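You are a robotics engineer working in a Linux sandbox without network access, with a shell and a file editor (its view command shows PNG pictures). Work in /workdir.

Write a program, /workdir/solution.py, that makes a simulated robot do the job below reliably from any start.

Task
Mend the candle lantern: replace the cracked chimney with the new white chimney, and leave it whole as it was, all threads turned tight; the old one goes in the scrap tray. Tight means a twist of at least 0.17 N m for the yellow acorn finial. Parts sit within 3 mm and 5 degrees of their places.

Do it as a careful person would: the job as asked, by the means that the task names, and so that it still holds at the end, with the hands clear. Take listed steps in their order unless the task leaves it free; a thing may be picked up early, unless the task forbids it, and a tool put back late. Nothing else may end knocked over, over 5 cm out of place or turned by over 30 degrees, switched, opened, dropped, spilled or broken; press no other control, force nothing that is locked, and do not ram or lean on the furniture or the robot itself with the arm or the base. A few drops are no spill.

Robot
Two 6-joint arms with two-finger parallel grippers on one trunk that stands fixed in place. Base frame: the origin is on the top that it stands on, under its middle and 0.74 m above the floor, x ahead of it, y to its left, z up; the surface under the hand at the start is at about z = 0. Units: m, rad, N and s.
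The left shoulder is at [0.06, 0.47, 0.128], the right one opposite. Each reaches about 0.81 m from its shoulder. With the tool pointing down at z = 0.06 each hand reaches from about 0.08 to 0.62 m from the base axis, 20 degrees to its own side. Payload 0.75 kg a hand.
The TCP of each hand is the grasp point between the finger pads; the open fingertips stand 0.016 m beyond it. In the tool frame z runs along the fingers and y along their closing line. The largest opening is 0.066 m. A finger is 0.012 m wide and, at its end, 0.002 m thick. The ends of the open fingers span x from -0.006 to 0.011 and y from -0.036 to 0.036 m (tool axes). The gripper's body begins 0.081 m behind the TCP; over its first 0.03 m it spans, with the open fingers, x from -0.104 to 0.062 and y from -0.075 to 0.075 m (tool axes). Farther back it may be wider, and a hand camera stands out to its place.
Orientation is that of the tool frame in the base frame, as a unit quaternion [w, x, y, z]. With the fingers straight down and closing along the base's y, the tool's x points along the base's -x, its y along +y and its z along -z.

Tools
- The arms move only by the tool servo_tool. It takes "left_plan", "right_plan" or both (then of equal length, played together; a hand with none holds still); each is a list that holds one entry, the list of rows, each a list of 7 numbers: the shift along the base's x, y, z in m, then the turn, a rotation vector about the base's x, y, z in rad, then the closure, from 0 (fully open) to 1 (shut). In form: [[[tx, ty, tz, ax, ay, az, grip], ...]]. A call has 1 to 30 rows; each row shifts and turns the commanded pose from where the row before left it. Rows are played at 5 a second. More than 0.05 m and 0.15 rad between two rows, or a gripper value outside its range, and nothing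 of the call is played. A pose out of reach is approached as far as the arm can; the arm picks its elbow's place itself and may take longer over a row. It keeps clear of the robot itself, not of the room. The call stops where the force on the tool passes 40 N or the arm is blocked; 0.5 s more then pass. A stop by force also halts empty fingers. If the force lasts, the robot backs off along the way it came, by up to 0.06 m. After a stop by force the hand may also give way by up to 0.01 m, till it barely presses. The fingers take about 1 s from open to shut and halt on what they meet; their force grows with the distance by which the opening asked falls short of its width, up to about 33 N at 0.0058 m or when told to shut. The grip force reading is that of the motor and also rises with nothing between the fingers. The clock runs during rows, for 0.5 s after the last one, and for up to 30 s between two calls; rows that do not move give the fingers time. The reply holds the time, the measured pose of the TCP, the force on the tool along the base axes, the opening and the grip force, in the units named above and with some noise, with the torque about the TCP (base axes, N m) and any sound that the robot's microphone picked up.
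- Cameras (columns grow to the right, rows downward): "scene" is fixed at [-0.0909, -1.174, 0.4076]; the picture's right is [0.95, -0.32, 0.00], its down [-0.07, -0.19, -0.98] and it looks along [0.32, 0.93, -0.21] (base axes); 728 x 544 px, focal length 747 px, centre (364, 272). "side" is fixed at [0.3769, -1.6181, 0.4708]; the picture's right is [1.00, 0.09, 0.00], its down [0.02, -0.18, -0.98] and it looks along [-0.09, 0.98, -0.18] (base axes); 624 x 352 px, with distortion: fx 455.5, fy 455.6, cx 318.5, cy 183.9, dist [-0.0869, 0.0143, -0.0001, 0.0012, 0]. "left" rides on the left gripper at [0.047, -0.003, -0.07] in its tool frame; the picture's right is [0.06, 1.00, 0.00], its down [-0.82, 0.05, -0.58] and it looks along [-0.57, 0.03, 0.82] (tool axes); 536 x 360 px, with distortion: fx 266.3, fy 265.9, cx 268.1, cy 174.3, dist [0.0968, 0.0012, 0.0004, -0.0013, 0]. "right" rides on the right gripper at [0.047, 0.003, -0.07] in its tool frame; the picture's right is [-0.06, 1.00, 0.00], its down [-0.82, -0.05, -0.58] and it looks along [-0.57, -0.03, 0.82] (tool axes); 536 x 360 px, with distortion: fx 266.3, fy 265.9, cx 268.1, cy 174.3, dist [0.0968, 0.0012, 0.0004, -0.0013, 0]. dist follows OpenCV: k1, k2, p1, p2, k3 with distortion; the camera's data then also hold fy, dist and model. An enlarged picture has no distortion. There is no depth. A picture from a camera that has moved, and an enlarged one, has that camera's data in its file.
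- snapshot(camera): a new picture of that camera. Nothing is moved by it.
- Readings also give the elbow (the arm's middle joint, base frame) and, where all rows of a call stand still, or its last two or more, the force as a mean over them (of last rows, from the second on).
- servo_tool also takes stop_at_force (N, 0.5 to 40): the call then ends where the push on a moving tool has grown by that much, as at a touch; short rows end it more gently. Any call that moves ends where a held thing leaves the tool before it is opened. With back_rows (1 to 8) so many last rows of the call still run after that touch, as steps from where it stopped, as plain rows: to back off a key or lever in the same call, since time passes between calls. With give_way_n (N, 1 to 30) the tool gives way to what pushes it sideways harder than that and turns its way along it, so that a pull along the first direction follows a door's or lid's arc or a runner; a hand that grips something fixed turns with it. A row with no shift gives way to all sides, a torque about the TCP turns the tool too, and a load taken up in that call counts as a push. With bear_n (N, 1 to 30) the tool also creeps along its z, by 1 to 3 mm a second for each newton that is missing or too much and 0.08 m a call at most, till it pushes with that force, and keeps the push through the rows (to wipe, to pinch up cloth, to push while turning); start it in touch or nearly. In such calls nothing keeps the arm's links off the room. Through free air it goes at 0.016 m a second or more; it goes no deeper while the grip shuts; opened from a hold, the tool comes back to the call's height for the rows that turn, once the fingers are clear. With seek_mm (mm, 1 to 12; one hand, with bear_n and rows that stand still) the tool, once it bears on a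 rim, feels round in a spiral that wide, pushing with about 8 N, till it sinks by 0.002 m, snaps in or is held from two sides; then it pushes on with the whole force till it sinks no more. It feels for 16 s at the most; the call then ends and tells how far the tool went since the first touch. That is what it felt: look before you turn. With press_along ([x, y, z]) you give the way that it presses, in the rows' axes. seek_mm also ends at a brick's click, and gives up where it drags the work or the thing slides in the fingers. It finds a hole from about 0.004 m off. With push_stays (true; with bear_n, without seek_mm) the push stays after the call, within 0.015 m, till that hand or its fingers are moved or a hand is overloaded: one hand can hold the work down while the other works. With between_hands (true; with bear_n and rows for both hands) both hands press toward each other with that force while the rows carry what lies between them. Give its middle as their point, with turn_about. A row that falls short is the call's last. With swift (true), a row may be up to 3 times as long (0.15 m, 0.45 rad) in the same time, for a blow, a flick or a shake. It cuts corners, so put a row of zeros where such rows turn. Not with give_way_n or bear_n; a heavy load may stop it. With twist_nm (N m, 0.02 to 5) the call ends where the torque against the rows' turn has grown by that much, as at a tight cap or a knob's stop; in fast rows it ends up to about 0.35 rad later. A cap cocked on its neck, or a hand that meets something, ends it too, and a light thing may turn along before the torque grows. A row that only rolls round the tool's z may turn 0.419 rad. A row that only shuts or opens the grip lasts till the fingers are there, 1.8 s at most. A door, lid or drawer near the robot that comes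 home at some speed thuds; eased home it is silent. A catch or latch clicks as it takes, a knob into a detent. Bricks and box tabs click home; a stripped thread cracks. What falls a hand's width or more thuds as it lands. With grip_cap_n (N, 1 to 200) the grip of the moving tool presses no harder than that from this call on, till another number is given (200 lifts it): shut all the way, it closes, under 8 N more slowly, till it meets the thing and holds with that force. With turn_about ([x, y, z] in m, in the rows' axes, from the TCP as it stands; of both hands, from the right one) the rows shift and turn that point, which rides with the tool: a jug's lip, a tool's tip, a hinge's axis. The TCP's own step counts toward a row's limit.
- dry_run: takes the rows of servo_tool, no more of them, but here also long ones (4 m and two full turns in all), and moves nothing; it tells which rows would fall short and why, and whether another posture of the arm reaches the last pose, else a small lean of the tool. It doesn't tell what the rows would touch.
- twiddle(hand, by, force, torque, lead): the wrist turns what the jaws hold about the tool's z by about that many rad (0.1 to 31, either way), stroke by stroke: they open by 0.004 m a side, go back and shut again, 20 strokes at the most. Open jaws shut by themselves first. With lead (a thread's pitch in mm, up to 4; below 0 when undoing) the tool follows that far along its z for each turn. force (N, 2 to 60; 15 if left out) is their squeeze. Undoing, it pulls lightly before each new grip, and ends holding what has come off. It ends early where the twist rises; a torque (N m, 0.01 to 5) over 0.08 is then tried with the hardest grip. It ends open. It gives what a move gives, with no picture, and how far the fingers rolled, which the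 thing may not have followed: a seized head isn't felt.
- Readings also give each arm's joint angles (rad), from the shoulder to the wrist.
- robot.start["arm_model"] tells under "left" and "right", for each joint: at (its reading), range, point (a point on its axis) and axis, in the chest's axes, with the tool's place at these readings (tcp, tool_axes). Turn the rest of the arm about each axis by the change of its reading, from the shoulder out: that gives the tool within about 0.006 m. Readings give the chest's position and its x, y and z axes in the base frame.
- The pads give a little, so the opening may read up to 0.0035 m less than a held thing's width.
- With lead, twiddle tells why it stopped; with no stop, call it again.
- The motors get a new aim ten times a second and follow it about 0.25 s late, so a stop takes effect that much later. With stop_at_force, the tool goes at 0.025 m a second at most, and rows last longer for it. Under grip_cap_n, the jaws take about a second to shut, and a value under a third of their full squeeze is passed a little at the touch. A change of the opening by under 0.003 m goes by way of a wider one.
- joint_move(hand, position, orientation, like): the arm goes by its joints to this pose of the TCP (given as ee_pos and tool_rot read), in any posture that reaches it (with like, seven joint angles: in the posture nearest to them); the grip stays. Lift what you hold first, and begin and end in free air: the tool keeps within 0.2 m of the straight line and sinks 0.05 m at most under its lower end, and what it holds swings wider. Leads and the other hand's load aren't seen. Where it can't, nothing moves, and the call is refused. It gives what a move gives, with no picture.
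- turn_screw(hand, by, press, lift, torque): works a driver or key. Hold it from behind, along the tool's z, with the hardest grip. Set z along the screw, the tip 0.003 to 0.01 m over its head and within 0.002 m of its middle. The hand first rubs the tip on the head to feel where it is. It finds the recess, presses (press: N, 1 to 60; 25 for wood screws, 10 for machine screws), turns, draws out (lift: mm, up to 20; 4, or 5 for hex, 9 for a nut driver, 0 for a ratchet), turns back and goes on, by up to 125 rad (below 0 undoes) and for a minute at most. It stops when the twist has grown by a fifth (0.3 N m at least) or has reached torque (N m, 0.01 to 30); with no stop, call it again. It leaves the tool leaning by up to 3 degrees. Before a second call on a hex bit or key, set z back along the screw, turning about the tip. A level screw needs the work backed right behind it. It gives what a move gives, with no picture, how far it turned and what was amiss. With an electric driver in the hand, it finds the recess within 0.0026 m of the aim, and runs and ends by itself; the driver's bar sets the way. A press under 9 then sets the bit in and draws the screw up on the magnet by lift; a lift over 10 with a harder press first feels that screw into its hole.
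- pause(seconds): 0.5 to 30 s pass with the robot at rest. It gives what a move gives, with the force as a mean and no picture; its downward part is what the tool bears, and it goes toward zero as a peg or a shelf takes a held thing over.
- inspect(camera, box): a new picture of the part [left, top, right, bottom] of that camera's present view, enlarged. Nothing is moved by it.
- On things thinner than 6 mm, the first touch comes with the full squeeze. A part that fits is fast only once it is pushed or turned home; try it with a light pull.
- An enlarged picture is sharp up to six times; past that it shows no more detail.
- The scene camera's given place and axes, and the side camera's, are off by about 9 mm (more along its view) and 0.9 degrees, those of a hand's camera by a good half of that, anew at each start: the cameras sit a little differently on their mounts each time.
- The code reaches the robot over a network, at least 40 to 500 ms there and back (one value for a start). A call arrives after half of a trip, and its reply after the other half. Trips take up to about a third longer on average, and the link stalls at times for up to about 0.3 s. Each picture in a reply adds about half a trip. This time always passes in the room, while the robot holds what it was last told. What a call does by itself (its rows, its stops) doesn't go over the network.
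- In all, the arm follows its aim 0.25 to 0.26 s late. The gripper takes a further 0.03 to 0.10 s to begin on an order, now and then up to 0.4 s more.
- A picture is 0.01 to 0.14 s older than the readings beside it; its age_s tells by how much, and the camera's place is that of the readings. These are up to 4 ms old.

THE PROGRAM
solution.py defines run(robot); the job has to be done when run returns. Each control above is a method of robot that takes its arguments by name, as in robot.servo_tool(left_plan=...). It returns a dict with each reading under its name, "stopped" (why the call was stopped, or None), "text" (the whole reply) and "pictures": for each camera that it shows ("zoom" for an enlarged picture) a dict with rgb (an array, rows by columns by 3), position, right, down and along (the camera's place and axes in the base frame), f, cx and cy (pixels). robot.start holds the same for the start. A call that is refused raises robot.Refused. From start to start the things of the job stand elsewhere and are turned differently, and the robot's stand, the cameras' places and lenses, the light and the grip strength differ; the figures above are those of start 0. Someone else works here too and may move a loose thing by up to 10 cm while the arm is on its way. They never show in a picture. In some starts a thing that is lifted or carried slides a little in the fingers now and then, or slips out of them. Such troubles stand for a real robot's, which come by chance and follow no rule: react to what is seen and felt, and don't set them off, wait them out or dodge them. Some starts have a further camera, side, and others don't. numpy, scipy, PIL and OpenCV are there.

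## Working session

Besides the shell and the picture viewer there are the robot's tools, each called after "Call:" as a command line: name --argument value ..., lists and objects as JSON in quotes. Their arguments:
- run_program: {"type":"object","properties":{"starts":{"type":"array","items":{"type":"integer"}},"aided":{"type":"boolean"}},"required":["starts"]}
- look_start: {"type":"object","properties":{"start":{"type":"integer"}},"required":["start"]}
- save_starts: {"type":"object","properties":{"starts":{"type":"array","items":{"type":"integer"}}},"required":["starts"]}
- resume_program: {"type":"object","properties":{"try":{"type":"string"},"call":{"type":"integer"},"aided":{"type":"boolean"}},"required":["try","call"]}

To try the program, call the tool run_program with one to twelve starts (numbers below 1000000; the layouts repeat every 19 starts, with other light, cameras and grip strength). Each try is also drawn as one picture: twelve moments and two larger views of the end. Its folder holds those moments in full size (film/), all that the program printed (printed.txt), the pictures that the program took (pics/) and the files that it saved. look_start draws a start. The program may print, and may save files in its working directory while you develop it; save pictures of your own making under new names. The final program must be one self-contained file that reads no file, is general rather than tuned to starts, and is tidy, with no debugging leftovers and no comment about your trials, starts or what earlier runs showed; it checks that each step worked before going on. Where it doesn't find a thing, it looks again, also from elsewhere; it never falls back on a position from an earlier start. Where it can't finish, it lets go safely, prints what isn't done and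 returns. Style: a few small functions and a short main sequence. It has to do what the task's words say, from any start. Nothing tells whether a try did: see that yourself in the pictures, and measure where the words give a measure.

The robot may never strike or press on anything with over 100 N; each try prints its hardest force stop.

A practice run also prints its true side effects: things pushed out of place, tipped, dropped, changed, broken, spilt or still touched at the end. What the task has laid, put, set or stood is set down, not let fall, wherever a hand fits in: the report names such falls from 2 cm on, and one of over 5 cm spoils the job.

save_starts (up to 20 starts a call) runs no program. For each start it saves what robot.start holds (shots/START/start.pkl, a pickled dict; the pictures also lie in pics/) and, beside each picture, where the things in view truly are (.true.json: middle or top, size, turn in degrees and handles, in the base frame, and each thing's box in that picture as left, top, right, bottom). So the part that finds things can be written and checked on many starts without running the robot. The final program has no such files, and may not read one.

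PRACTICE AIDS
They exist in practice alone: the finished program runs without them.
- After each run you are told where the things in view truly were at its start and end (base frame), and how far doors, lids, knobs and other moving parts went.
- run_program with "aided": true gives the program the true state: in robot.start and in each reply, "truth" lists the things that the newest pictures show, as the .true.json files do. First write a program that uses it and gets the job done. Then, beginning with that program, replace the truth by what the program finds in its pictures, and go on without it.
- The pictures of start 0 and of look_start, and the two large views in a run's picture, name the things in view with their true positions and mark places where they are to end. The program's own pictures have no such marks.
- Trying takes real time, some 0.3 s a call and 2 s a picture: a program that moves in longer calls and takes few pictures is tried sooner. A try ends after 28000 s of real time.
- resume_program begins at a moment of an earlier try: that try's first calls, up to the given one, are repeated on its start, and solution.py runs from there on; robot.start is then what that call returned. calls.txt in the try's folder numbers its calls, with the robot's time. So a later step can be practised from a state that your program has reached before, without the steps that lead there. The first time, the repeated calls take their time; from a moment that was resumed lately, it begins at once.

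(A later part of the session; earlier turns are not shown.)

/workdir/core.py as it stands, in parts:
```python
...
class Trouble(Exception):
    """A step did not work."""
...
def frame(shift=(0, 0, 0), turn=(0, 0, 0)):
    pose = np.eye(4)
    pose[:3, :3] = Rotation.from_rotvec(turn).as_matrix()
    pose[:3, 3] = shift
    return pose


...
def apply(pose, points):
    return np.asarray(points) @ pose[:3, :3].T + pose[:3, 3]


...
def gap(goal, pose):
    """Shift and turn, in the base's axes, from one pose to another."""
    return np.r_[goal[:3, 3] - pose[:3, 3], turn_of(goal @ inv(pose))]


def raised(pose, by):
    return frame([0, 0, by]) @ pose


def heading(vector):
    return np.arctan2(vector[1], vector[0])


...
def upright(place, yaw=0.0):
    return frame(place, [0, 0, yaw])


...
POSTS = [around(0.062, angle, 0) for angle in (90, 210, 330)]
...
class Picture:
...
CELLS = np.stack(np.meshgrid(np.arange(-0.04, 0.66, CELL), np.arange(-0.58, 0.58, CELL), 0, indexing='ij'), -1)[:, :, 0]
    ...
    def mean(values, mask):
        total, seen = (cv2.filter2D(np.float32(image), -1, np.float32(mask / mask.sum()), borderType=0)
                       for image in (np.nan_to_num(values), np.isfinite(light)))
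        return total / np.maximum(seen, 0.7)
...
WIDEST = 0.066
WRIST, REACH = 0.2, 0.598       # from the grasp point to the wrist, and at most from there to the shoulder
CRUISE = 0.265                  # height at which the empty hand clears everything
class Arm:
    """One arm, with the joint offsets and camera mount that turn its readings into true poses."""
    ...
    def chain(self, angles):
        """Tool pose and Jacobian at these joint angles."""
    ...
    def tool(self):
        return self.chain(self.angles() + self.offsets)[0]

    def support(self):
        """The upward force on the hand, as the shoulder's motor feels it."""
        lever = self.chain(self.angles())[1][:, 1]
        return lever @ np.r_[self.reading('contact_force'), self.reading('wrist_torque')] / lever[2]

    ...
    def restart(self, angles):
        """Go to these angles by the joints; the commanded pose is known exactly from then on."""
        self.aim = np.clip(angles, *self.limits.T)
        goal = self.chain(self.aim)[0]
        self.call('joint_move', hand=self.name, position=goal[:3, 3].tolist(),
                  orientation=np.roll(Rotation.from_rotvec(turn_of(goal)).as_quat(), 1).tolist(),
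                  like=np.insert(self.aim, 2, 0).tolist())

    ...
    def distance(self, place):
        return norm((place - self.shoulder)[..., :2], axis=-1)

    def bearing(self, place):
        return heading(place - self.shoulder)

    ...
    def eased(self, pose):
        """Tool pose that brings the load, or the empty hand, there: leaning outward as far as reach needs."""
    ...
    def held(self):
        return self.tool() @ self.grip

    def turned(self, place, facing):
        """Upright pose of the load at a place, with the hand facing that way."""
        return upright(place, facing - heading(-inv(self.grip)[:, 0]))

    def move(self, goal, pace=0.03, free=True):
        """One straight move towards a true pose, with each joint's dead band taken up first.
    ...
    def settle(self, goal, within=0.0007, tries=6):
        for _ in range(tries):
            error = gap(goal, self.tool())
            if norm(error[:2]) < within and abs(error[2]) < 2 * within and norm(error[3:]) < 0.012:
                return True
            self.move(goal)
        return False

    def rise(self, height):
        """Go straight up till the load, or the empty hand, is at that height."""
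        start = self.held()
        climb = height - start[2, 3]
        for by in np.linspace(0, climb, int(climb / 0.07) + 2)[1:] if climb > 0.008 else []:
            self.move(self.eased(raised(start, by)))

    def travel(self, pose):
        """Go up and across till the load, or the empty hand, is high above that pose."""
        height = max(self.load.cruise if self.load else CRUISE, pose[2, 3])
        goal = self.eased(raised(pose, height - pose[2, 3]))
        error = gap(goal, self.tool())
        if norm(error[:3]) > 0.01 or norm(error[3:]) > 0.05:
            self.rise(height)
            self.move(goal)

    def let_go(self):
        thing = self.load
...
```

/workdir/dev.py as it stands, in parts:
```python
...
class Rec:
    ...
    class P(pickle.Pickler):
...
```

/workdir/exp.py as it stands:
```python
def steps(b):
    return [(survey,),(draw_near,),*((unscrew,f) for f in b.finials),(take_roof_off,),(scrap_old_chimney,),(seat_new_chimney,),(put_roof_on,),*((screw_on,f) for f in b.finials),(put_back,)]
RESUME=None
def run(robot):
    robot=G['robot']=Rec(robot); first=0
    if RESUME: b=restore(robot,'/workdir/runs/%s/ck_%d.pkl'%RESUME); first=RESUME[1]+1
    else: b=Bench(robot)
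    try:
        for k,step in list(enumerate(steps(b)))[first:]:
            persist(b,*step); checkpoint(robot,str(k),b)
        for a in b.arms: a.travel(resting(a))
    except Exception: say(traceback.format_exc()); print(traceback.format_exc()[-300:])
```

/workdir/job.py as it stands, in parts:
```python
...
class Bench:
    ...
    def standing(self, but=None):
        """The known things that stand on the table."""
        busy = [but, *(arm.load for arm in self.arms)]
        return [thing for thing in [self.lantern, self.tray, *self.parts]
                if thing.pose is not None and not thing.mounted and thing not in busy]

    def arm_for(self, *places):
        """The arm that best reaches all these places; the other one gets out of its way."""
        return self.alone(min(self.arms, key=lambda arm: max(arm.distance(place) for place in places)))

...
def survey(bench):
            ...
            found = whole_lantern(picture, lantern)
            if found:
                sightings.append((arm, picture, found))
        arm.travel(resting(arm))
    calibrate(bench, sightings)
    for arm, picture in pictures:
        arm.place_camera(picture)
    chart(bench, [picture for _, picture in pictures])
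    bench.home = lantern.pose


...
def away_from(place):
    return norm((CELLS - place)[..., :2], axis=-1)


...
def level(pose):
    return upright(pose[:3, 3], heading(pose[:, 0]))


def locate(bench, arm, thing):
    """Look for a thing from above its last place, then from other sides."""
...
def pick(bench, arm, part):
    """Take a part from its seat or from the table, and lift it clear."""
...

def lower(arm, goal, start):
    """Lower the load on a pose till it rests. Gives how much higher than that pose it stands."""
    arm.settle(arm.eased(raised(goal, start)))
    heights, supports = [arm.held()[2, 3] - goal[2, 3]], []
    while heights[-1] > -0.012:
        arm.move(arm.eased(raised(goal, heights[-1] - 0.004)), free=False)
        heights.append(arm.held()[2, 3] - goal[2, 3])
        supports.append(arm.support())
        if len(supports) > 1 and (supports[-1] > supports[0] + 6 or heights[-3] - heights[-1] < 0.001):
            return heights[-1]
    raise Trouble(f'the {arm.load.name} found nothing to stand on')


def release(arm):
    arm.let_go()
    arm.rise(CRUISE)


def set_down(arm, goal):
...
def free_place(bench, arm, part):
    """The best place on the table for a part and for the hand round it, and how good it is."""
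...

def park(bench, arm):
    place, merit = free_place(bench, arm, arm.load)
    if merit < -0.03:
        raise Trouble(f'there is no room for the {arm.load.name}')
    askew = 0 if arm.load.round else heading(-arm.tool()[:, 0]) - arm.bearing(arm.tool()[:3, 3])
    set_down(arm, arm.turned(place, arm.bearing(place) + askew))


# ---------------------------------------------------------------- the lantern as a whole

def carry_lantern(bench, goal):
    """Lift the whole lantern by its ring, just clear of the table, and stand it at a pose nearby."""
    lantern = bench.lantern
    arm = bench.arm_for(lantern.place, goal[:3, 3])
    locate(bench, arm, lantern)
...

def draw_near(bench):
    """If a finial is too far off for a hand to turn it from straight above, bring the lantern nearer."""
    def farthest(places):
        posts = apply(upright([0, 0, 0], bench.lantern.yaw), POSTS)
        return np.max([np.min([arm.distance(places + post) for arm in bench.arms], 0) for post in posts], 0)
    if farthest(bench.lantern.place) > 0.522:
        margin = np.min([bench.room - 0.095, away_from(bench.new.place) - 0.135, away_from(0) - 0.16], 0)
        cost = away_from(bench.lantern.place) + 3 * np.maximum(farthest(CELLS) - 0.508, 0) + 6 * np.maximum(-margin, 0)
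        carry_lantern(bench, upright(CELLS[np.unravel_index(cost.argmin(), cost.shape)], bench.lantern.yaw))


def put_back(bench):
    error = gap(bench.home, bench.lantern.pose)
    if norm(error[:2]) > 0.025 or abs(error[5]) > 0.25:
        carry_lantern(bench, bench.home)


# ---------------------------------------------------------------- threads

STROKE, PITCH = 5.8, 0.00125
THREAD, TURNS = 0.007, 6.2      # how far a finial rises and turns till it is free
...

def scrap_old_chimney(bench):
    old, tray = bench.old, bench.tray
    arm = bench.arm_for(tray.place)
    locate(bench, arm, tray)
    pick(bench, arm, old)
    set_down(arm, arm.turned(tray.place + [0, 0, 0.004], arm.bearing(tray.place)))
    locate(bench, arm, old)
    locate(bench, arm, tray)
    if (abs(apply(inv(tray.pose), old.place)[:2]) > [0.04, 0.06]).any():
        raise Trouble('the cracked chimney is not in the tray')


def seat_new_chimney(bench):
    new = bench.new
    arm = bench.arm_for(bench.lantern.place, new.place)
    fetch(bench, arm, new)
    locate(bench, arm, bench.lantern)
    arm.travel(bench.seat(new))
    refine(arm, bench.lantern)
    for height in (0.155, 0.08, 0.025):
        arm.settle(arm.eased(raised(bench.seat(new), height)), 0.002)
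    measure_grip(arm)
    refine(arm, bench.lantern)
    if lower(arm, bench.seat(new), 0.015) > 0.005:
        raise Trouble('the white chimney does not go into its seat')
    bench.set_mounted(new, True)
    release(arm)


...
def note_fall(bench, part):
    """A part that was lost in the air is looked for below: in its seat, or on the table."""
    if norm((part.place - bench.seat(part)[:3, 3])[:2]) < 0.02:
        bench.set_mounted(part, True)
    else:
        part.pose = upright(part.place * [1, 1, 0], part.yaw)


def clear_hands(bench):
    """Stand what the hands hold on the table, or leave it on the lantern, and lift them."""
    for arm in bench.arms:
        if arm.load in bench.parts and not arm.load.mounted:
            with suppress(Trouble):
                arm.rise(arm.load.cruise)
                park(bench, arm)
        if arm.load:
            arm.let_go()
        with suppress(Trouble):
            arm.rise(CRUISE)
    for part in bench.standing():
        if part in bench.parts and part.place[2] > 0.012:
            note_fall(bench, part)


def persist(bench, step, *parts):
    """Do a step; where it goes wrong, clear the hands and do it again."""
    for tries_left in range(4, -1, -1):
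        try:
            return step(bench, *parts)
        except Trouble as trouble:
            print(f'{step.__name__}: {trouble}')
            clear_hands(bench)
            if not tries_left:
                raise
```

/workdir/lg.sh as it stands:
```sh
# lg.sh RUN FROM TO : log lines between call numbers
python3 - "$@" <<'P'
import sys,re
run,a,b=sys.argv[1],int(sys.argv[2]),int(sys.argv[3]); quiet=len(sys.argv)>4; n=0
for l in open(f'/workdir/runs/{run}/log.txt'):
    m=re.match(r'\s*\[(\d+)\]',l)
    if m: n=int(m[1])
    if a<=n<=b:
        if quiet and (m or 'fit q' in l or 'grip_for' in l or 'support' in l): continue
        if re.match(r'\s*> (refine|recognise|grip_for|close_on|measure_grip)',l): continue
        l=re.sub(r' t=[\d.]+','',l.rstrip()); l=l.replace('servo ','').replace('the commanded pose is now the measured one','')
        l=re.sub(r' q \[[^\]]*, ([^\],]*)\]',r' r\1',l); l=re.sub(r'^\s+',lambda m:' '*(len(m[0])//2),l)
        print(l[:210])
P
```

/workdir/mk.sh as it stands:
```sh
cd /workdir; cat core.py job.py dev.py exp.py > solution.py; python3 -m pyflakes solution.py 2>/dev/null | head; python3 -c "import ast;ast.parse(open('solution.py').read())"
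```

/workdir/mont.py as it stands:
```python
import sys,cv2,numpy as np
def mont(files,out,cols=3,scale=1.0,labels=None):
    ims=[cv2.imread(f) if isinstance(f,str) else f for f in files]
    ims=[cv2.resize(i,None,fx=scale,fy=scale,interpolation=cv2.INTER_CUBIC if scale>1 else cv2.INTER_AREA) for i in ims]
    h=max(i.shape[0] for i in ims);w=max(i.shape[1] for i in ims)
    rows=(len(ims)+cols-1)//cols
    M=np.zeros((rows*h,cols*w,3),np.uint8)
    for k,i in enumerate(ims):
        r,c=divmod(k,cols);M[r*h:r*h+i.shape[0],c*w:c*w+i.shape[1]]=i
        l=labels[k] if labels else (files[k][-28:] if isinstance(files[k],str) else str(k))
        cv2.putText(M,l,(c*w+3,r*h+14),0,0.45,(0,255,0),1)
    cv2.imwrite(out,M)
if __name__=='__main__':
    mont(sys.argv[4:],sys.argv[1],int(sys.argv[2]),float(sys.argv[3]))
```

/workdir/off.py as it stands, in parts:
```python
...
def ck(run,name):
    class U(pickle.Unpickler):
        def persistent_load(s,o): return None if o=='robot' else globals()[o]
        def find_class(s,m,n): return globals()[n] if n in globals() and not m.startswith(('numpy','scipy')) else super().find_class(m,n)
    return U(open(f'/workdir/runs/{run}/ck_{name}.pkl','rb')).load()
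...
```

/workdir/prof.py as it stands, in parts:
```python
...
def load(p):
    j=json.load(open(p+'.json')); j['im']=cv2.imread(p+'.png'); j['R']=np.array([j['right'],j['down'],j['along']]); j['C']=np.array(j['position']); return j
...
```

```bash
cd /workdir && grep CHECKPOINT runs/032_start3/log.txt | tr '\n' ' '; n=$(grep "CHECKPOINT 6" runs/032_start3/log.txt | cut -d' ' -f3); sh lg.sh 032_start3 $n $((n+52)) | cut -c1-210 | grep -v -E "fit q|> "
```

```text
CHECKPOINT 0 37 CHECKPOINT 1 37 CHECKPOINT 2 119 CHECKPOINT 3 200 CHECKPOINT 4 278 CHECKPOINT 5 313 CHECKPOINT 6 346     [347] r  p [0.2771, -0.3236, 0.31] r-0.052 F [-3.6, -3.1, -4.7] Tz -0.05 w 0.0662 0.0
    [348] r  p [0.3065, -0.4715, 0.3131] r-0.042 F [-3.5, 0.7, -4.8] Tz -0.01 w 0.0662 0.1
    [349] l  p [0.3118, 0.4606, 0.313] r0.014 F [0.4, 0.3, 0.9] Tz -0.01 w 0.0662 0.1
    [350] l  p [0.352, 0.1506, 0.2627] r-0.035 F [-6.2, 5.7, -3.8] Tz 0.03 w 0.0662 0.1
   < recognise True p[377.7 118.6   0.5] tilt[-0.2  0.1] yaw0.3 TRUE [0.38, 0.114] z0.0 tilt0 yaw176.0
  < grip_for p[  0.   0. 111.] tilt[0. 0.] yaw-150.0
    [352] l  p [0.379, 0.1086, 0.2675] r0.346 F [-7.5, 8.2, -6.1] Tz -0.04 w 0.0662 0.1
    [353] l  p [0.3768, 0.1103, 0.1508] r0.358 F [5.3, -5.7, -0.2] Tz -0.02 w 0.0662 0.0
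   < refine  p[376.7 118.3   0.5] tilt[-0.2  0. ] yaw-57.2 TRUE [0.38, 0.114] z0.0 tilt0 yaw176.0
    [355] l  p [0.3768, 0.1103, 0.151] r0.358 F [4.7, -5.3, -0.8] Tz 0.01 w 0.0662 0.1
    [356] l  p [0.3779, 0.1094, 0.1538] r0.342 F [-5.4, 5.9, -2.8] Tz -0.01 w 0.0662 0.0
    [357] l  p [0.3783, 0.1086, 0.1528] r0.342 F [-5.8, 6.5, -2.1] Tz -0.03 w 0.0662 0.1
   settle True 2 [-1.   0.5 -2.5  3.4  2.4  2. ]
    [358] l  p [0.3767, 0.1103, 0.1142] r0.344 F [0.7, -0.6, 2.4] Tz -0.02 w 0.0662 0.2
    [359] l  p [0.3782, 0.1083, 0.1131] r0.344 F [-5.6, 6.4, -2.1] Tz 0.0 w 0.0662 0.1
    [360] l  p [0.3774, 0.1093, 0.1122] r0.344 F [5.2, -5.5, 1.8] Tz -0.01 w 0.0662 0.0
   settle True 3 [ 0.  -0.4  1.  -2.6 -3.2  0.2]
    [361] l  p [0.3769, 0.1096, 0.1122] r0.344 F [5.2, -7.5, 1.2] Tz -0.01 w 0.0555 32.6
    [362] l  p [0.3771, 0.1097, 0.1314] r0.344 F [0.7, -1.2, -5.6] Tz -0.01 w 0.0555 32.8
    [363] l  p [0.3784, 0.1084, 0.1863] r0.346 F [1.0, -0.8, -5.1] Tz 0.0 w 0.0555 32.5
    [364] l  p [0.3768, 0.1094, 0.249] r0.34 F [-6.3, 7.9, -6.3] Tz 0.02 w 0.0555 32.9
    [365] l  p [0.375, 0.1121, 0.3031] r0.347 F [3.2, -3.0, 3.1] Tz -0.01 w 0.0555 33.2
  < measure_grip 0.0001 held p[378.1 117.7 191.1] tilt[-1.5  1.6] yaw-57.0 intool p[   1.3   -0.4 -110.2] tilt[-0.6  0.3] yaw-30.0 TRUE [0.379, 0.116] z0.189 tilt2 yaw176.0
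 < pick 0.0001
    [367] l  p [0.334, 0.0927, 0.3161] r-0.019 F [8.5, -12.6, 7.0] Tz 0.01 w 0.0555 33.0
  < recognise True p[224.2   9.7   0.4] tilt[-0.  0.] yaw-79.2 TRUE [0.225, 0.007] z0.0 tilt0 yaw-80.0
    [369] l  p [0.2186, 0.0086, 0.3171] r0.349 F [-3.8, 10.8, -9.1] Tz -0.03 w 0.0555 33.1
 < refine  p[224.2   8.9   0.5] tilt[ 0.  -0.1] yaw-79.1 TRUE [0.225, 0.007] z0.0 tilt0 yaw-80.0
    [371] l  p [0.2206, 0.0074, 0.3093] r0.356 F [2.3, -3.3, 1.8] Tz -0.09 w 0.0555 32.4
    [372] l  p [0.2192, 0.0055, 0.3079] r0.354 F [2.7, -7.3, 1.3] Tz -0.03 w 0.0555 33.2
    [373] l  p [0.2191, 0.0054, 0.3083] r0.354 F [4.9, -14.1, 6.7] Tz -0.01 w 0.0555 33.2
    [374] l  p [0.2195, 0.0046, 0.3074] r0.354 F [4.1, -10.9, 3.7] Tz 0.0 w 0.0555 32.7
    [375] l  p [0.2188, 0.0053, 0.3078] r0.354 F [5.0, -15.1, 6.4] Tz 0.05 w 0.0555 32.3
    [376] l  p [0.219, 0.0052, 0.3076] r0.354 F [4.5, -15.1, 6.6] Tz 0.0 w 0.0555 33.0
   settle False 6 [ -0.5   1.  -15.8  43.1  15.7  -0.3]
    [377] l  p [0.22, 0.0004, 0.2311] r0.353 F [5.2, -14.1, 3.4] Tz 0.01 w 0.0555 32.0
    [378] l  p [0.2213, 0.0011, 0.2217] r0.358 F [-4.0, 10.2, -6.2] Tz -0.01 w 0.0555 32.6
    [379] l  p [0.2205, 0.0001, 0.219] r0.353 F [0.7, -0.5, 0.1] Tz 0.06 w 0.0555 32.4
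   settle True 3 [ 0.1  0.3 -2.6  3.2  0.6  1.6]
    [380] l  p [0.22, 0.0014, 0.1582] r0.353 F [3.0, -9.3, -1.3] Tz 0.01 w 0.0555 32.9
   settle True 1 [ 0.7 -1.3  3.2  2.9  2.1  2.6]
 < measure_grip -0.0002 held p[223.5   9.9  46.5] tilt[-0.   0.1] yaw-79.3 intool p[   1.1   -0.5 -110. ] tilt[-0.5  0.4] yaw-30.0 TRUE [0.225, 0.008] z0.046 tilt0 yaw154.0
 < refine  p[223.7   8.6   0.6] tilt[-0. -0.] yaw-79.0 TRUE [0.225, 0.007] z0.0 tilt0 yaw-80.0
    [383] l  p [0.2201, 0.0004, 0.1564] r0.361 F [0.1, -0.4, 1.9] Tz -0.02 w 0.0555 32.0
    [384] l  p [0.2204, 0.0004, 0.152] r0.356 F [-2.3, 5.8, -1.7] Tz 0.01 w 0.0555 32.5
   settle True 2 [-0.2 -0.6 -0.7 -2.2 -1.2  2.1]
    [385] l  p [0.2203, -0.001, 0.1499] r0.365 F [1.9, -3.7, 1.0] Tz -0.01 w 0.0555 32.7
     support 0.4 z 38.1
    [386] l  p [0.2203, -0.0007, 0.1475] r0.358 F [1.2, -1.8, 0.9] Tz 0.03 w 0.0555 32.3
     support 0.5 z 35.7
    [387] l  p [0.2202, -0.0, 0.1432] r0.358 F [-2.0, 7.4, -2.4] Tz -0.03 w 0.0555 32.6
     support -1.8 z 31.5
    [388] l  p [0.2204, -0.0005, 0.1431] r0.358 F [0.8, -3.2, 0.2] Tz -0.02 w 0.0555 32.7
     support -0.3 z 31.4
    [389] l  p [0.2203, -0.0003, 0.143] r0.358 F [0.7, -1.5, 0.8] Tz -0.01 w 0.0555 32.8
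     support 0.3 z 31.3
 < lower 0.0067
! seat_new_chimney TROUBLE the white chimney does not go into its seat
    [390] l  p [0.2209, -0.0015, 0.1991] r0.36 F [-2.4, 6.2, -4.6] Tz 0.0 w 0.0555 32.9
    [391] l  p [0.2213, -0.002, 0.2479] r0.358 F [-4.5, 11.7, -8.3] Tz 0.03 w 0.0555 32.2
    [392] l  p [0.2176, 0.0063, 0.3028] r0.353 F [1.4, -2.8, -3.8] Tz -0.03 w 0.0555 32.9
    [393] l  p [0.3969, 0.1068, 0.3283] r-0.012 F [-8.0, 7.9, -8.7] Tz 0.0 w 0.0548 30.4
    [394] l  p [0.4002, 0.0992, 0.3249] r-0.016 F [9.8, -9.8, 4.3] Tz -0.01 w 0.0548 30.5 STOP out of reach, approached as far as the arm can: row 2 (row 2: joint 3 at its end (1 is at the shoulder); short by 0
right_ee_pos:
    [395] joint l  p [0.3964, 0.1, 0.3356] r-0.016 F [8.9, -9.5, 6.6] Tz 0.04 w 0.0548 30.4
  ! set_down TROUBLE the left arm did not get through a move: out of reach
 ! park TROUBLE the left arm did not get through a move: out of reach
    [396] l  p [0.3917, 0.1018, 0.347] r-0.016 F [5.0, -6.4, 2.2] Tz 0.02 w 0.0548 30.0
    [397] l  p [0.3915, 0.1015, 0.3483] r-0.016 F [8.9, -9.1, 9.3] Tz -0.01 w 0.0661 0.1
    [398] l  p [0.3656, 0.1283, 0.2791] r-0.021 F [7.2, -9.2, 5.6] Tz 0.02 w 0.0661 0.0
   < recognise False p[413.7  90.2   0. ] tilt[ 0. -0.] yaw-77.6 TRUE [0.378, -0.041] z-0.01 tilt90 yaw15.0
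```

```bash
cd /workdir && python3 - <<'P'
exec(open('off.py').read())
np.set_printoptions(precision=0,suppress=True,linewidth=220)
class R: start=pickle.load(open('shots/3/start.pkl','rb'))
arm=Arm(R,'left')
a=np.loadtxt('runs/032_start3/plays.txt'); a=a[a[:,1]==1]
for r in a[((a[:,0]>=365)&(a[:,0]<=380))|((a[:,0]>=386)&(a[:,0]<=395))]: print(int(r[0]),'aim',(r[3:9]*1e3)[[1,2,4]],'q',(r[9:15]*1e3)[[1,2,4]],'droop',(r[15:21]*1e3)[[1,2,4]],'wrist %.1f'%(1e3*norm(apply(arm.chain(r[9:15])[0],[0,0,-WRIST])-arm.shoulder)))
for e in (0,.1,.2,.25,.3,.325,.35,.4,.45,.5,.55,.6):
    print(e,'%.1f'%(1e3*norm(apply(arm.chain(np.array([1,.3,e,0,1.8,0]))[0],[0,0,-WRIST])-arm.shoulder)),end='; ')
print(ck('032_start3',6)[1].arms[0].offsets*1e3, arm.pivots*1e3)
P
grep -A2 "\[394\]" runs/032_start3/log.txt | cut -c150-420
```

```text
365 aim [ 437.  678. 1935.] q [ 515.  560. 2001.] droop [-54.  60. -36.] wrist 596.0
367 aim [ 362.  723. 1925.] q [ 451.  623. 1977.] droop [-89.  60. -50.] wrist 592.3
369 aim [ 432.  646. 1882.] q [ 517.  511. 1958.] droop [-79.  60. -49.] wrist 598.5
371 aim [ 473.  603. 1925.] q [ 560.  461. 2000.] droop [-90.  60. -50.] wrist 600.7
372 aim [ 453.  603. 1919.] q [ 559.  468. 1991.] droop [-90.  60. -50.] wrist 600.4
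373 aim [ 453.  603. 1919.] q [ 566.  454. 2000.] droop [-90.  60. -50.] wrist 601.0
374 aim [ 453.  603. 1919.] q [ 563.  463. 1991.] droop [-90.  60. -50.] wrist 600.6
375 aim [ 453.  603. 1919.] q [ 568.  452. 2002.] droop [-90.  60. -50.] wrist 601.0
376 aim [ 453.  603. 1919.] q [ 557.  472. 1987.] droop [-90.  60. -50.] wrist 600.2
377 aim [ 398.  961. 1668.] q [ 465.  902. 1702.] droop [-90.  60. -50.] wrist 568.6
378 aim [ 452.  943. 1694.] q [ 496.  881. 1733.] droop [-57.  53. -30.] wrist 570.8
379 aim [ 453.  961. 1681.] q [ 498.  886. 1727.] droop [-55.  60. -37.] wrist 570.3
380 aim [ 414. 1176. 1481.] q [ 471. 1134. 1506.] droop [-55.  60. -41.] wrist 540.5
386 aim [ 448. 1201. 1445.] q [ 481. 1154. 1476.] droop [-41.  38. -26.] wrist 537.7
387 aim [ 450. 1208. 1437.] q [ 485. 1162. 1470.] droop [-41.  38. -26.] wrist 536.6
388 aim [ 441. 1220. 1424.] q [ 485. 1162. 1468.] droop [-41.  38. -26.] wrist 536.6
389 aim [ 439. 1220. 1423.] q [ 485. 1162. 1468.] droop [-41.  38. -26.] wrist 536.5
390 aim [ 454. 1015. 1623.] q [ 492.  964. 1656.] droop [-41.  38. -26.] wrist 561.9
391 aim [ 509.  755. 1833.] q [ 556.  689. 1868.] droop [-47.  57. -37.] wrist 587.6
392 aim [ 443.  632. 1906.] q [ 539.  522. 1967.] droop [-57.  60. -38.] wrist 598.0
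393 aim [ 438.  604. 1864.] q [ 539.  436. 1955.] droop [-86.  60. -50.] wrist 601.6
395 aim [ 490.  434. 1915.] q [ 530.  431. 1922.] droop [-90.  60. -50.] wrist 601.8
0 603.0; 0.1 605.2; 0.2 605.9; 0.25 605.7; 0.3 605.1; 0.325 604.7; 0.35 604.1; 0.4 602.8; 0.45 601.1; 0.5 599.0; 0.55 596.5; 0.6 593.7; [-15.   2.   3.   8.  34.  17.] [[ 60. 470.  80.]
 [ 60. 470. 128.]
 [108. 470. 430.]
 [303. 470. 478.]
 [400. 471. 502.]
 [398. 471. 398.]]
ached as far as the arm can: row 2 (row 2: joint 3 at its end (1 is at the shoulder); short by 0.012 m and 0.017 rad)
```

```bash
cd /workdir && cat > t36.py <<'P'
exec(open('off.py').read())
np.set_printoptions(precision=0,suppress=True,linewidth=220)
run=sys.argv[1]; side=sys.argv[2]
class R: start=pickle.load(open('shots/3/start.pkl','rb'))
arm=Arm(R,side)
a=np.loadtxt(f'runs/{run}/plays.txt'); a=a[a[:,1]==(side=='left')]; a=a[(a[:,0]>=int(sys.argv[3]))&(a[:,0]<=int(sys.argv[4]))]
for r in a[::int(sys.argv[5])]:
        g=gap(arm.chain(r[3:9])[0],arm.chain(r[9:15])[0])*1e3; b=arm.bearing(arm.chain(r[9:15])[0][:3,3]); Rz=frame(turn=[0,0,-b])[:3,:3]
        print(int(r[0]),int(r[2]),'q',r[9:15]*1e3,'aim-q',(r[3:9]-r[9:15])*1e3,'pos',Rz@g[:3],'rot',Rz@g[3:])
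P
python3 t36.py 032_start3 left 0 366 9; grep STOP runs/032_start3/log.txt | cut -c1-60
```

```text
3 0 q [    1.  -359.  1706.    -1.  1808. -1745.] aim-q [ -1. -17.   0.   2.  -4.  -4.] pos [-2. -0.  4.] rot [ -2. -20.  -4.]
19 0 q [   6. -340. 1638.    6. 1829.    5.] aim-q [ -8. -15.   3.  -1.  -4.  -1.] pos [-2.  2.  3.] rot [  1. -16.   7.]
50 0 q [ 1122.   526.   945.   -10.  1630. -2916.] aim-q [  2. -29.  30.   2. -20.  -2.] pos [-3. -1.  6.] rot [ -2. -20.  -4.]
60 0 q [ 1120.   528.   958.    -7.  1621. -2918.] aim-q [ -2. -48.  31.  -2. -19.   2.] pos [-5.  2. 15.] rot [  2. -36.   4.]
70 1 q [ 1119.   524.   953.    -5.  1623. -2916.] aim-q [  1. -34.  32.  -1. -22.   3.] pos [-3. -0.  8.] rot [  1. -24.   2.]
80 0 q [1118.  518.  951.   -9. 1628. 2890.] aim-q [  0. -38.  25.  -2. -17.  -1.] pos [-4.  0. 12.] rot [  2. -29.  -1.]
91 0 q [ 1117.   533.   923.    -7.  1643. -2916.] aim-q [ -1. -27.  30.  -1. -18.  -7.] pos [-3.  1.  5.] rot [  1. -15.  -6.]
101 1 q [1121.  532.  908.   -9. 1657. 2894.] aim-q [  1. -29.  32.  -3. -25.   2.] pos [-2.  0.  5.] rot [  3. -22.   1.]
113 1 q [1095. -105. 2441.  -15.  771.   -2.] aim-q [  4.  -0.  22.  -4. -23.  -2.] pos [-5. -1. -5.] rot [ 2. -1. -9.]
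123 0 q [1289.  276. 1082.   -7. 1752.  -17.] aim-q [  2. -48.  35.   3. -20.  -3.] pos [-8. -2. 11.] rot [ -3. -33.  -6.]
134 1 q [1287.  237. 1405.   -3. 1443. 2857.] aim-q [ -2. -19.  30.  -0. -13.  10.] pos [-5.  1. -1.] rot [-0. -3. 11.]
144 0 q [1288.  243. 1386.   -4. 1466. 2864.] aim-q [  4. -32.  26.  -1. -18.  -4.] pos [-4. -1.  6.] rot [  1. -24.  -8.]
155 0 q [ 1289.   248.  1373.    -7.  1481. -2913.] aim-q [  5. -31.  29.  -1. -19.  -4.] pos [-4. -2.  5.] rot [  1. -21.  -9.]
165 1 q [1291.  248. 1371.   -5. 1479. 2862.] aim-q [ -2. -38.  33.  -6. -19.   6.] pos [-6.  2.  7.] rot [  5. -24.   7.]
175 0 q [1291.  247. 1370.   -6. 1488. 2864.] aim-q [  4. -32.  30.   0. -23.  -4.] pos [-4. -2.  5.] rot [  0. -25.  -8.]
187 1 q [1183.  -77. 2250.   -5.  941.  -19.] aim-q [  7. -14.  24.   2. -20.  -4.] pos [-4. -2. -2.] rot [ -2.  -9. -10.]
197 0 q [1170. -112. 2206.   12. 1007.  -45.] aim-q [  5. -33.  18.   1. -18.   0.] pos [-1. -2.  5.] rot [ -1. -33.  -4.]
285 0 q [1245.  558.  599.  -10. 1901. -178.] aim-q [  6. -92. 113.   7. -63.   5.] pos [-11.  -4.  13.] rot [ -7. -41.  -4.]
295 0 q [1242.  511.  824.   -9. 1764. -173.] aim-q [  4. -41.  66.   4. -34.   2.] pos [-6. -3.  1.] rot [ -4. -10.  -3.]
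306 1 q [1572.  -20. 2091.   -5. 1030. -164.] aim-q [ 13. -10.  24.   5. -23.  -1.] pos [-3. -5. -3.] rot [ -4.  -9. -12.]
315 0 q [  45. -347. 1643.   -9. 1813.   14.] aim-q [-20. -18.  17.   2. -19. -19.] pos [-2.  4. -1.] rot [ -1. -19.   0.]
359 0 q [ 852.  435. 1344.   -7. 1323.  344.] aim-q [  1. -26.  33.   2. -26.  -4.] pos [-3. -1.  3.] rot [ -1. -18.  -5.]
        [394] servo l t=806.2  p [0.4002, 0.0992, 0.3249] q 
```

```bash
cd /workdir && python3 - <<'P'
import re,numpy as np
np.set_printoptions(precision=0,suppress=True,linewidth=220)
for run in ('032_start3','032_start8','032_start15','032_start0'):
    a=np.loadtxt(f'runs/{run}/plays.txt'); P={int(r[0]):r for r in a}; out=[]
    for m in re.finditer(r'\[(\d+)\] servo (.) .*?q \[([^\]]*)\]',open(f'runs/{run}/log.txt').read()):
        n=int(m[1]); q=np.array(eval(m[3]))
        if n in P: r=P[n]; out.append([m[2]=='l',q[0],*(r[[11,13]]-q[:2]),*(r[3:9]-r[9:15])[[1,2,4]]])
    o=np.array(out)
    for side in (1,0):
        s=o[o[:,0]==side]; print(run,side,'refined-coarse',s[:,2:4].mean(0)*1e3,s[:,2:4].std(0)*1e3,*['| %.1f %s'%(lo,np.median(s[(s[:,1]>=lo)&(s[:,1]<hi),4:],0)*1e3) for lo,hi in((.3,.65),(.65,.9),(.9,1.3),(1.3,1.8),(1.8,3)) if ((s[:,1]>=lo)&(s[:,1]<hi)).any()])
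P
```

```text
032_start3 1 refined-coarse [-0. -0.] [1. 1.] | 0.3 [-83. 110. -61.] | 0.7 [-45.  59. -33.] | 0.9 [-33.  27. -18.] | 1.3 [-26.  27. -18.] | 1.8 [-16.  19. -18.]
032_start3 0 refined-coarse [-0. -0.] [1. 1.] | 0.3 [-11.  -5.  -8.] | 0.7 [  4. -33.  15.] | 0.9 [-24.  -3.  -2.] | 1.3 [-16.  -2.  -3.] | 1.8 [-3. -2. -5.]
032_start8 1 refined-coarse [-0. -0.] [1. 1.] | 0.3 [-20.   5.  -8.] | 0.7 [-23.   3.  -5.] | 0.9 [-18.  -0.  -8.] | 1.3 [-14.   3.  -7.] | 1.8 [-7.  0. -5.]
032_start8 0 refined-coarse [0. 0.] [0. 1.] | 0.3 [-24.  -2.  -6.] | 0.7 [-28.   4.  -8.] | 0.9 [-29.  -2.  -2.] | 1.3 [-8. -8. -0.] | 1.8 [-8. -1. -6.]
032_start15 1 refined-coarse [ 0. -0.] [1. 1.] | 0.3 [ 18. -57.  22.] | 0.7 [ -1. -33.  10.] | 0.9 [ -4. -25.   1.] | 1.3 [-10.  -6.  -7.] | 1.8 [  6. -12. -10.]
032_start15 0 refined-coarse [-0. -0.] [1. 0.] | 0.3 [-25.  29. -26.] | 0.7 [-38.  14. -17.] | 0.9 [-10.   6. -14.] | 1.3 [-15.   2. -10.] | 1.8 [  0.   4. -19.]
032_start0 1 refined-coarse [-0. -0.] [0. 0.] | 0.3 [-20. -11.  -1.] | 0.7 [-19.  -2.  -5.] | 0.9 [-17.  -1.  -6.] | 1.3 [-11.  -6.  -3.] | 1.8 [  4.   3. -19.]
032_start0 0 refined-coarse [-0.  0.] [1. 1.] | 0.3 [ -4. -53.  21.] | 0.7 [-11. -30.  11.] | 0.9 [ 14. -52.  22.] | 1.3 [ -3. -17.   7.] | 1.8 [  1. -19.   4.]
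```

```bash
cd /workdir && python3 t36.py 032_start3 left 0 49 1 | cut -c1-170; python3 t36.py 032_start15 left 0 49 1 | cut -c1-170
```

```text
3 0 q [    1.  -359.  1706.    -1.  1808. -1745.] aim-q [ -1. -17.   0.   2.  -4.  -4.] pos [-2. -0.  4.] rot [ -2. -20.  -4.]
5 0 q [ 178. -373. 1702.   -0. 1806.    3.] aim-q [ -3.  -9. -14.   1.   1.  -2.] pos [-0.  1.  6.] rot [ -1. -22.   1.]
7 0 q [ 785. -353. 1700.   -0. 1812.   -2.] aim-q [ -2.  -2. -14.   0.   1.  -7.] pos [1. 0. 5.] rot [ -1. -15.  -5.]
9 0 q [1396. -383. 1705.    0. 1805.    2.] aim-q [ -2.  -4. -13.   0.  -2.  -4.] pos [1. 0. 5.] rot [ -0. -19.  -2.]
11 0 q [1248.  437.  840.   -2. 1886.  -14.] aim-q [ -3. -12.  -2.   2.  -6.   4.] pos [-0.  1.  6.] rot [ -2. -19.   6.]
13 0 q [1247.  501.  631.   -0. 2027.  -10.] aim-q [ -0. -13.   1.   0.  -5.   2.] pos [-1.  0.  6.] rot [ -0. -17.   2.]
14 0 q [1352.  169. 1150.   -0. 1819.  445.] aim-q [  0. -29.   4.   2.  -1.   3.] pos [-5. -0. 11.] rot [ -2. -26.   2.]
16 0 q [  899.   142.  1197.    -2.  1792. -1150.] aim-q [-1. -9. -5.  2. -2. -1.] pos [-0.  0.  5.] rot [ -2. -16.  -0.]
18 0 q [  900.   190.  1061.    -3.  1896. -1150.] aim-q [ 0. -9. -3.  3. -5.  2.] pos [-0. -1.  5.] rot [ -3. -17.   1.]
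19 0 q [   6. -340. 1638.    6. 1829.    5.] aim-q [ -8. -15.   3.  -1.  -4.  -1.] pos [-2.  2.  3.] rot [  1. -16.   7.]
39 0 q [1243.  283. 1081.  -12. 1746.  -23.] aim-q [ -2. -17.   5.  -0.  -3.  -1.] pos [-2.  1.  6.] rot [  0. -14.   1.]
41 0 q [1117.  615.  520.   -9. 1928.  -14.] aim-q [ -2. -44.  52.   5. -27.   2.] pos [-5. -0.  8.] rot [ -5. -19.   1.]
42 0 q [1120.  535.  843.   -5. 1731.  -24.] aim-q [  3. -48.  25.   2. -14.   2.] pos [-5. -2. 17.] rot [ -2. -38.  -1.]
44 0 q [1121.  534.  843.   -5. 1731.  -24.] aim-q [  3. -47.  24.   2. -15.   2.] pos [-5. -2. 16.] rot [ -2. -38.  -1.]
45 0 q [1121.  548.  794.  -10. 1757.  -16.] aim-q [  1. -26.  23.   1. -16.   5.] pos [-2. -1.  6.] rot [ -1. -19.   3.]
46 0 q [1121.  523.  968.   -3. 1614.  -21.] aim-q [  1. -44.  20.  -1. -12.   2.] pos [-4. -0. 16.] rot [  1. -36.   1.]
47 0 q [1122.  522.  958.   -9. 1621.  -16.] aim-q [  0. -21.   8.  -4.  -5.   4.] pos [-2.  1.  8.] rot [  3. -18.   4.]
48 0 q [ 1122.   526.   946.   -10.  1629. -2915.] aim-q [  1. -25.  20.  -3. -14.  -2.] pos [-2.  0.  7.] rot [  3. -19.  -2.]
3 0 q [    2.  -362.  1709.    -7.  1805. -1742.] aim-q [ -0. -14.  -2.   4.  -2.  -7.] pos [-2. -1.  4.] rot [ -4. -18.  -8.]
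5 0 q [ 176. -368. 1700.    7. 1812.   -2.] aim-q [ -1. -11. -14.   1.  -0.   0.] pos [-0.  0.  7.] rot [ -1. -25.   2.]
7 0 q [ 782. -360. 1714.   -2. 1801.   -0.] aim-q [  2.   3. -20.  -2.   1.  -2.] pos [ 3. -0.  5.] rot [  1. -17.  -3.]
9 0 q [1393. -384. 1687.    3. 1818.   -7.] aim-q [  5.   1. -14.  -1.  -4.   1.] pos [ 3. -1.  4.] rot [  1. -16.  -3.]
11 0 q [1408.  204. 1206.   -5. 1745.    3.] aim-q [  1.   2. -28.  -0.  11.   2.] pos [ 2. -0.  7.] rot [  0. -15.   1.]
13 0 q [1409.  233. 1055.   -5. 1874.    3.] aim-q [ -2.   2. -26.   1.   9.  -3.] pos [2. 1. 7.] rot [ -1. -15.  -1.]
14 0 q [1504.  -16. 1374.    3. 1778.  400.] aim-q [  0. -20.  -3.   1.  -0.   2.] pos [-3. -0.  8.] rot [ -1. -23.   2.]
16 0 q [ 1055.   -41.  1435.    -4.  1746. -1086.] aim-q [ -4.  -3. -12.  -1.  -7.  -7.] pos [3. 1. 4.] rot [  1. -21.  -3.]
18 0 q [ 1056.    -6.  1318.    -5.  1832. -1086.] aim-q [ -3.   3. -22.   3.   7.  -5.] pos [2. 1. 5.] rot [ -3. -12.  -3.]
19 0 q [  -7. -345. 1643.    3. 1843.  -14.] aim-q [  2.   3. -21.   1.   1.  12.] pos [ 3. -1.  5.] rot [ -2. -18.   9.]
37 0 q [1396.  254. 1143.  -45. 1751.  -21.] aim-q [ -2.   7. -32.  -0.   8.  -5.] pos [4. 1. 6.] rot [ -0. -16.  -2.]
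39 0 q [1262.  604.  562.  -42. 1987.  -35.] aim-q [ -4.  23. -68.   3.  28.  -1.] pos [3. 1. 7.] rot [ -3. -16.   3.]
40 0 q [1264.  536.  855.  -42. 1765.  -24.] aim-q [  1. -15. -33.  -0.  10.  -2.] pos [ 1. -1. 17.] rot [ -1. -38.  -2.]
42 0 q [1266.  536.  855.  -44. 1765.  -23.] aim-q [ -1. -14. -33.   1.  10.  -3.] pos [ 1.  0. 17.] rot [ -2. -37.  -2.]
43 0 q [1264.  505. 1002.  -42. 1636.  -30.] aim-q [ -4. -19. -25.   1.   8.  -4.] pos [ 2.  2. 17.] rot [ -1. -36.  -0.]
44 0 q [1265.  503. 1010.  -44. 1633.  -26.] aim-q [ -4. -20. -24.   1.   8.   1.] pos [ 1.  2. 17.] rot [ -1. -36.   6.]
45 0 q [ 1264.   499.  1016.   -44.  1635. -2922.] aim-q [ -3. -16. -30.   1.   7.  -8.] pos [ 3.  1. 17.] rot [ -1. -39.  -5.]
47 0 q [ 1264.   505.   995.   -44.  1642. -2932.] aim-q [ -5.   1. -28.   3.   5.  -3.] pos [4. 2. 8.] rot [ -3. -22.   1.]
48 0 q [ 1263.   506.  1005.   -44.  1634. -2929.] aim-q [ -5.  -5. -20.   4.   5.  -1.] pos [2. 1. 9.] rot [ -4. -21.   3.]
49 0 q [ 1263.   505.  1006.   -44.  1634. -2929.] aim-q [ -4.  -5. -21.   4.   5.  -1.] pos [2. 1. 9.] rot [ -4. -21.   3.]
```

```bash
cd /workdir && python3 - <<'P'
c=open('core.py').read()
c=c.replace("WRIST, REACH = 0.2, 0.598 ","WRIST, REACH = 0.2, 0.595 ")
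c=c.replace("""            self.rise(height)
            self.move(goal)
""","""            self.rise(height)
            self.move(goal)
            self.restart(self.aim)
""")
open('core.py','w').write(c)
j=open('job.py').read()
a=j.index("def lower(arm"); b=j.index("def release(arm)")
j=j[:a]+'''def lower(arm, goal, start):
    """Lower the load on a pose till it rests. Gives how much higher than that pose it stands."""
    arm.settle(arm.eased(raised(goal, start)))
    supports = []
    for aimed in np.arange(start - 0.004, -0.025, -0.004):
        arm.move(arm.eased(raised(goal, aimed)), free=False)
        height = arm.held()[2, 3] - goal[2, 3]
        supports.append(arm.support())
        if height > aimed + 0.009 or (height > aimed + 0.002 and supports[-1] > supports[0] + 6):
            return height
    raise Trouble(f'the {arm.load.name} found nothing to stand on')


'''+j[b:]
a=j.index("def park(bench"); b=j.index("# ---------------------------------------------------------------- the lantern as a whole")
j=j[:a]+'''def park(bench, arm):
    """Stand the load on a free place; a place where that fails is not tried again."""
    place, merit = free_place(bench, arm, arm.load)
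    if merit < -0.03:
        raise Trouble(f'there is no room for the {arm.load.name}')
    askew = 0 if arm.load.round else heading(-arm.tool()[:, 0]) - arm.bearing(arm.tool()[:3, 3])
    try:
        set_down(arm, arm.turned(place, arm.bearing(place) + askew))
    except Trouble:
        bench.room = np.minimum(bench.room, away_from(place) + 0.03)
        raise


'''+j[b:]
a=j.index("def draw_near"); b=j.index("# ---------------------------------------------------------------- threads")
j=j[:a]+'''def draw_near(bench):
    """If a finial is too far off for a hand to turn it from straight above, bring the lantern nearer."""
    def farthest(places):
        posts = apply(upright([0, 0, 0], lantern.yaw), POSTS)
        return np.max([np.min([arm.distance(places + post) for arm in bench.arms], 0) for post in posts], 0)
    lantern = bench.lantern
    locate(bench, bench.arm_for(lantern.place), lantern)
    if farthest(lantern.place) > 0.522:
        bench.home = lantern.pose if bench.home is None else bench.home
        margin = np.min([bench.room - 0.095, away_from(bench.new.place) - 0.135, away_from(0) - 0.16], 0)
        cost = away_from(lantern.place) + 3 * np.maximum(farthest(CELLS) - 0.508, 0) + 6 * np.maximum(-margin, 0)
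        carry_lantern(bench, upright(CELLS[np.unravel_index(cost.argmin(), cost.shape)], lantern.yaw))


def put_back(bench):
    if bench.home is not None and norm((bench.home - bench.lantern.pose)[:2, 3]) > 0.025:
        carry_lantern(bench, upright(bench.home[:3, 3] * [1, 1, 0], heading(bench.home[:, 0])))


'''+j[b:]
j=j.replace("    bench.home = lantern.pose\n","")
a=j.index("def scrap_old_chimney"); b=j.index("def seat_new_chimney")
j=j[:a]+'''def in_tray(bench, arm):
    locate(bench, arm, bench.old)
    locate(bench, arm, bench.tray)
    return (abs(apply(inv(bench.tray.pose), bench.old.place)[:2]) < [0.04, 0.06]).all()


def scrap_old_chimney(bench):
    old, tray = bench.old, bench.tray
    arm = bench.arm_for(tray.place)
    if old.mounted or not in_tray(bench, arm):
        locate(bench, arm, tray)
        pick(bench, arm, old)
        set_down(arm, arm.turned(tray.place + [0, 0, 0.004], arm.bearing(tray.place)))
        if not in_tray(bench, arm):
            raise Trouble('the cracked chimney is not in the tray')


'''+j[b:]
a=j.index("def clear_hands"); b=j.index("def persist")
j=j[:a]+'''def clear_hands(bench):
    """Stand what the hands hold on the table, or leave it on the lantern, and lift them."""
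    for arm in bench.arms:
        for _ in range(4):
            with suppress(Trouble):
                if arm.load in bench.parts and not arm.load.mounted:
                    arm.rise(arm.load.cruise)
                    park(bench, arm)
        with suppress(Trouble):
            if arm.load and not arm.load.mounted:
                below = level(arm.held())
                lower(arm, raised(below, -below[2, 3]), below[2, 3] + 0.002)
        with suppress(Trouble):
            release(arm) if arm.load else arm.rise(CRUISE)
    for part in bench.standing():
        if part in bench.parts and part.place[2] > 0.012:
            note_fall(bench, part)


'''+j[b:]
open('job.py','w').write(j)
P
sh mk.sh
```

```text
(no output)
```

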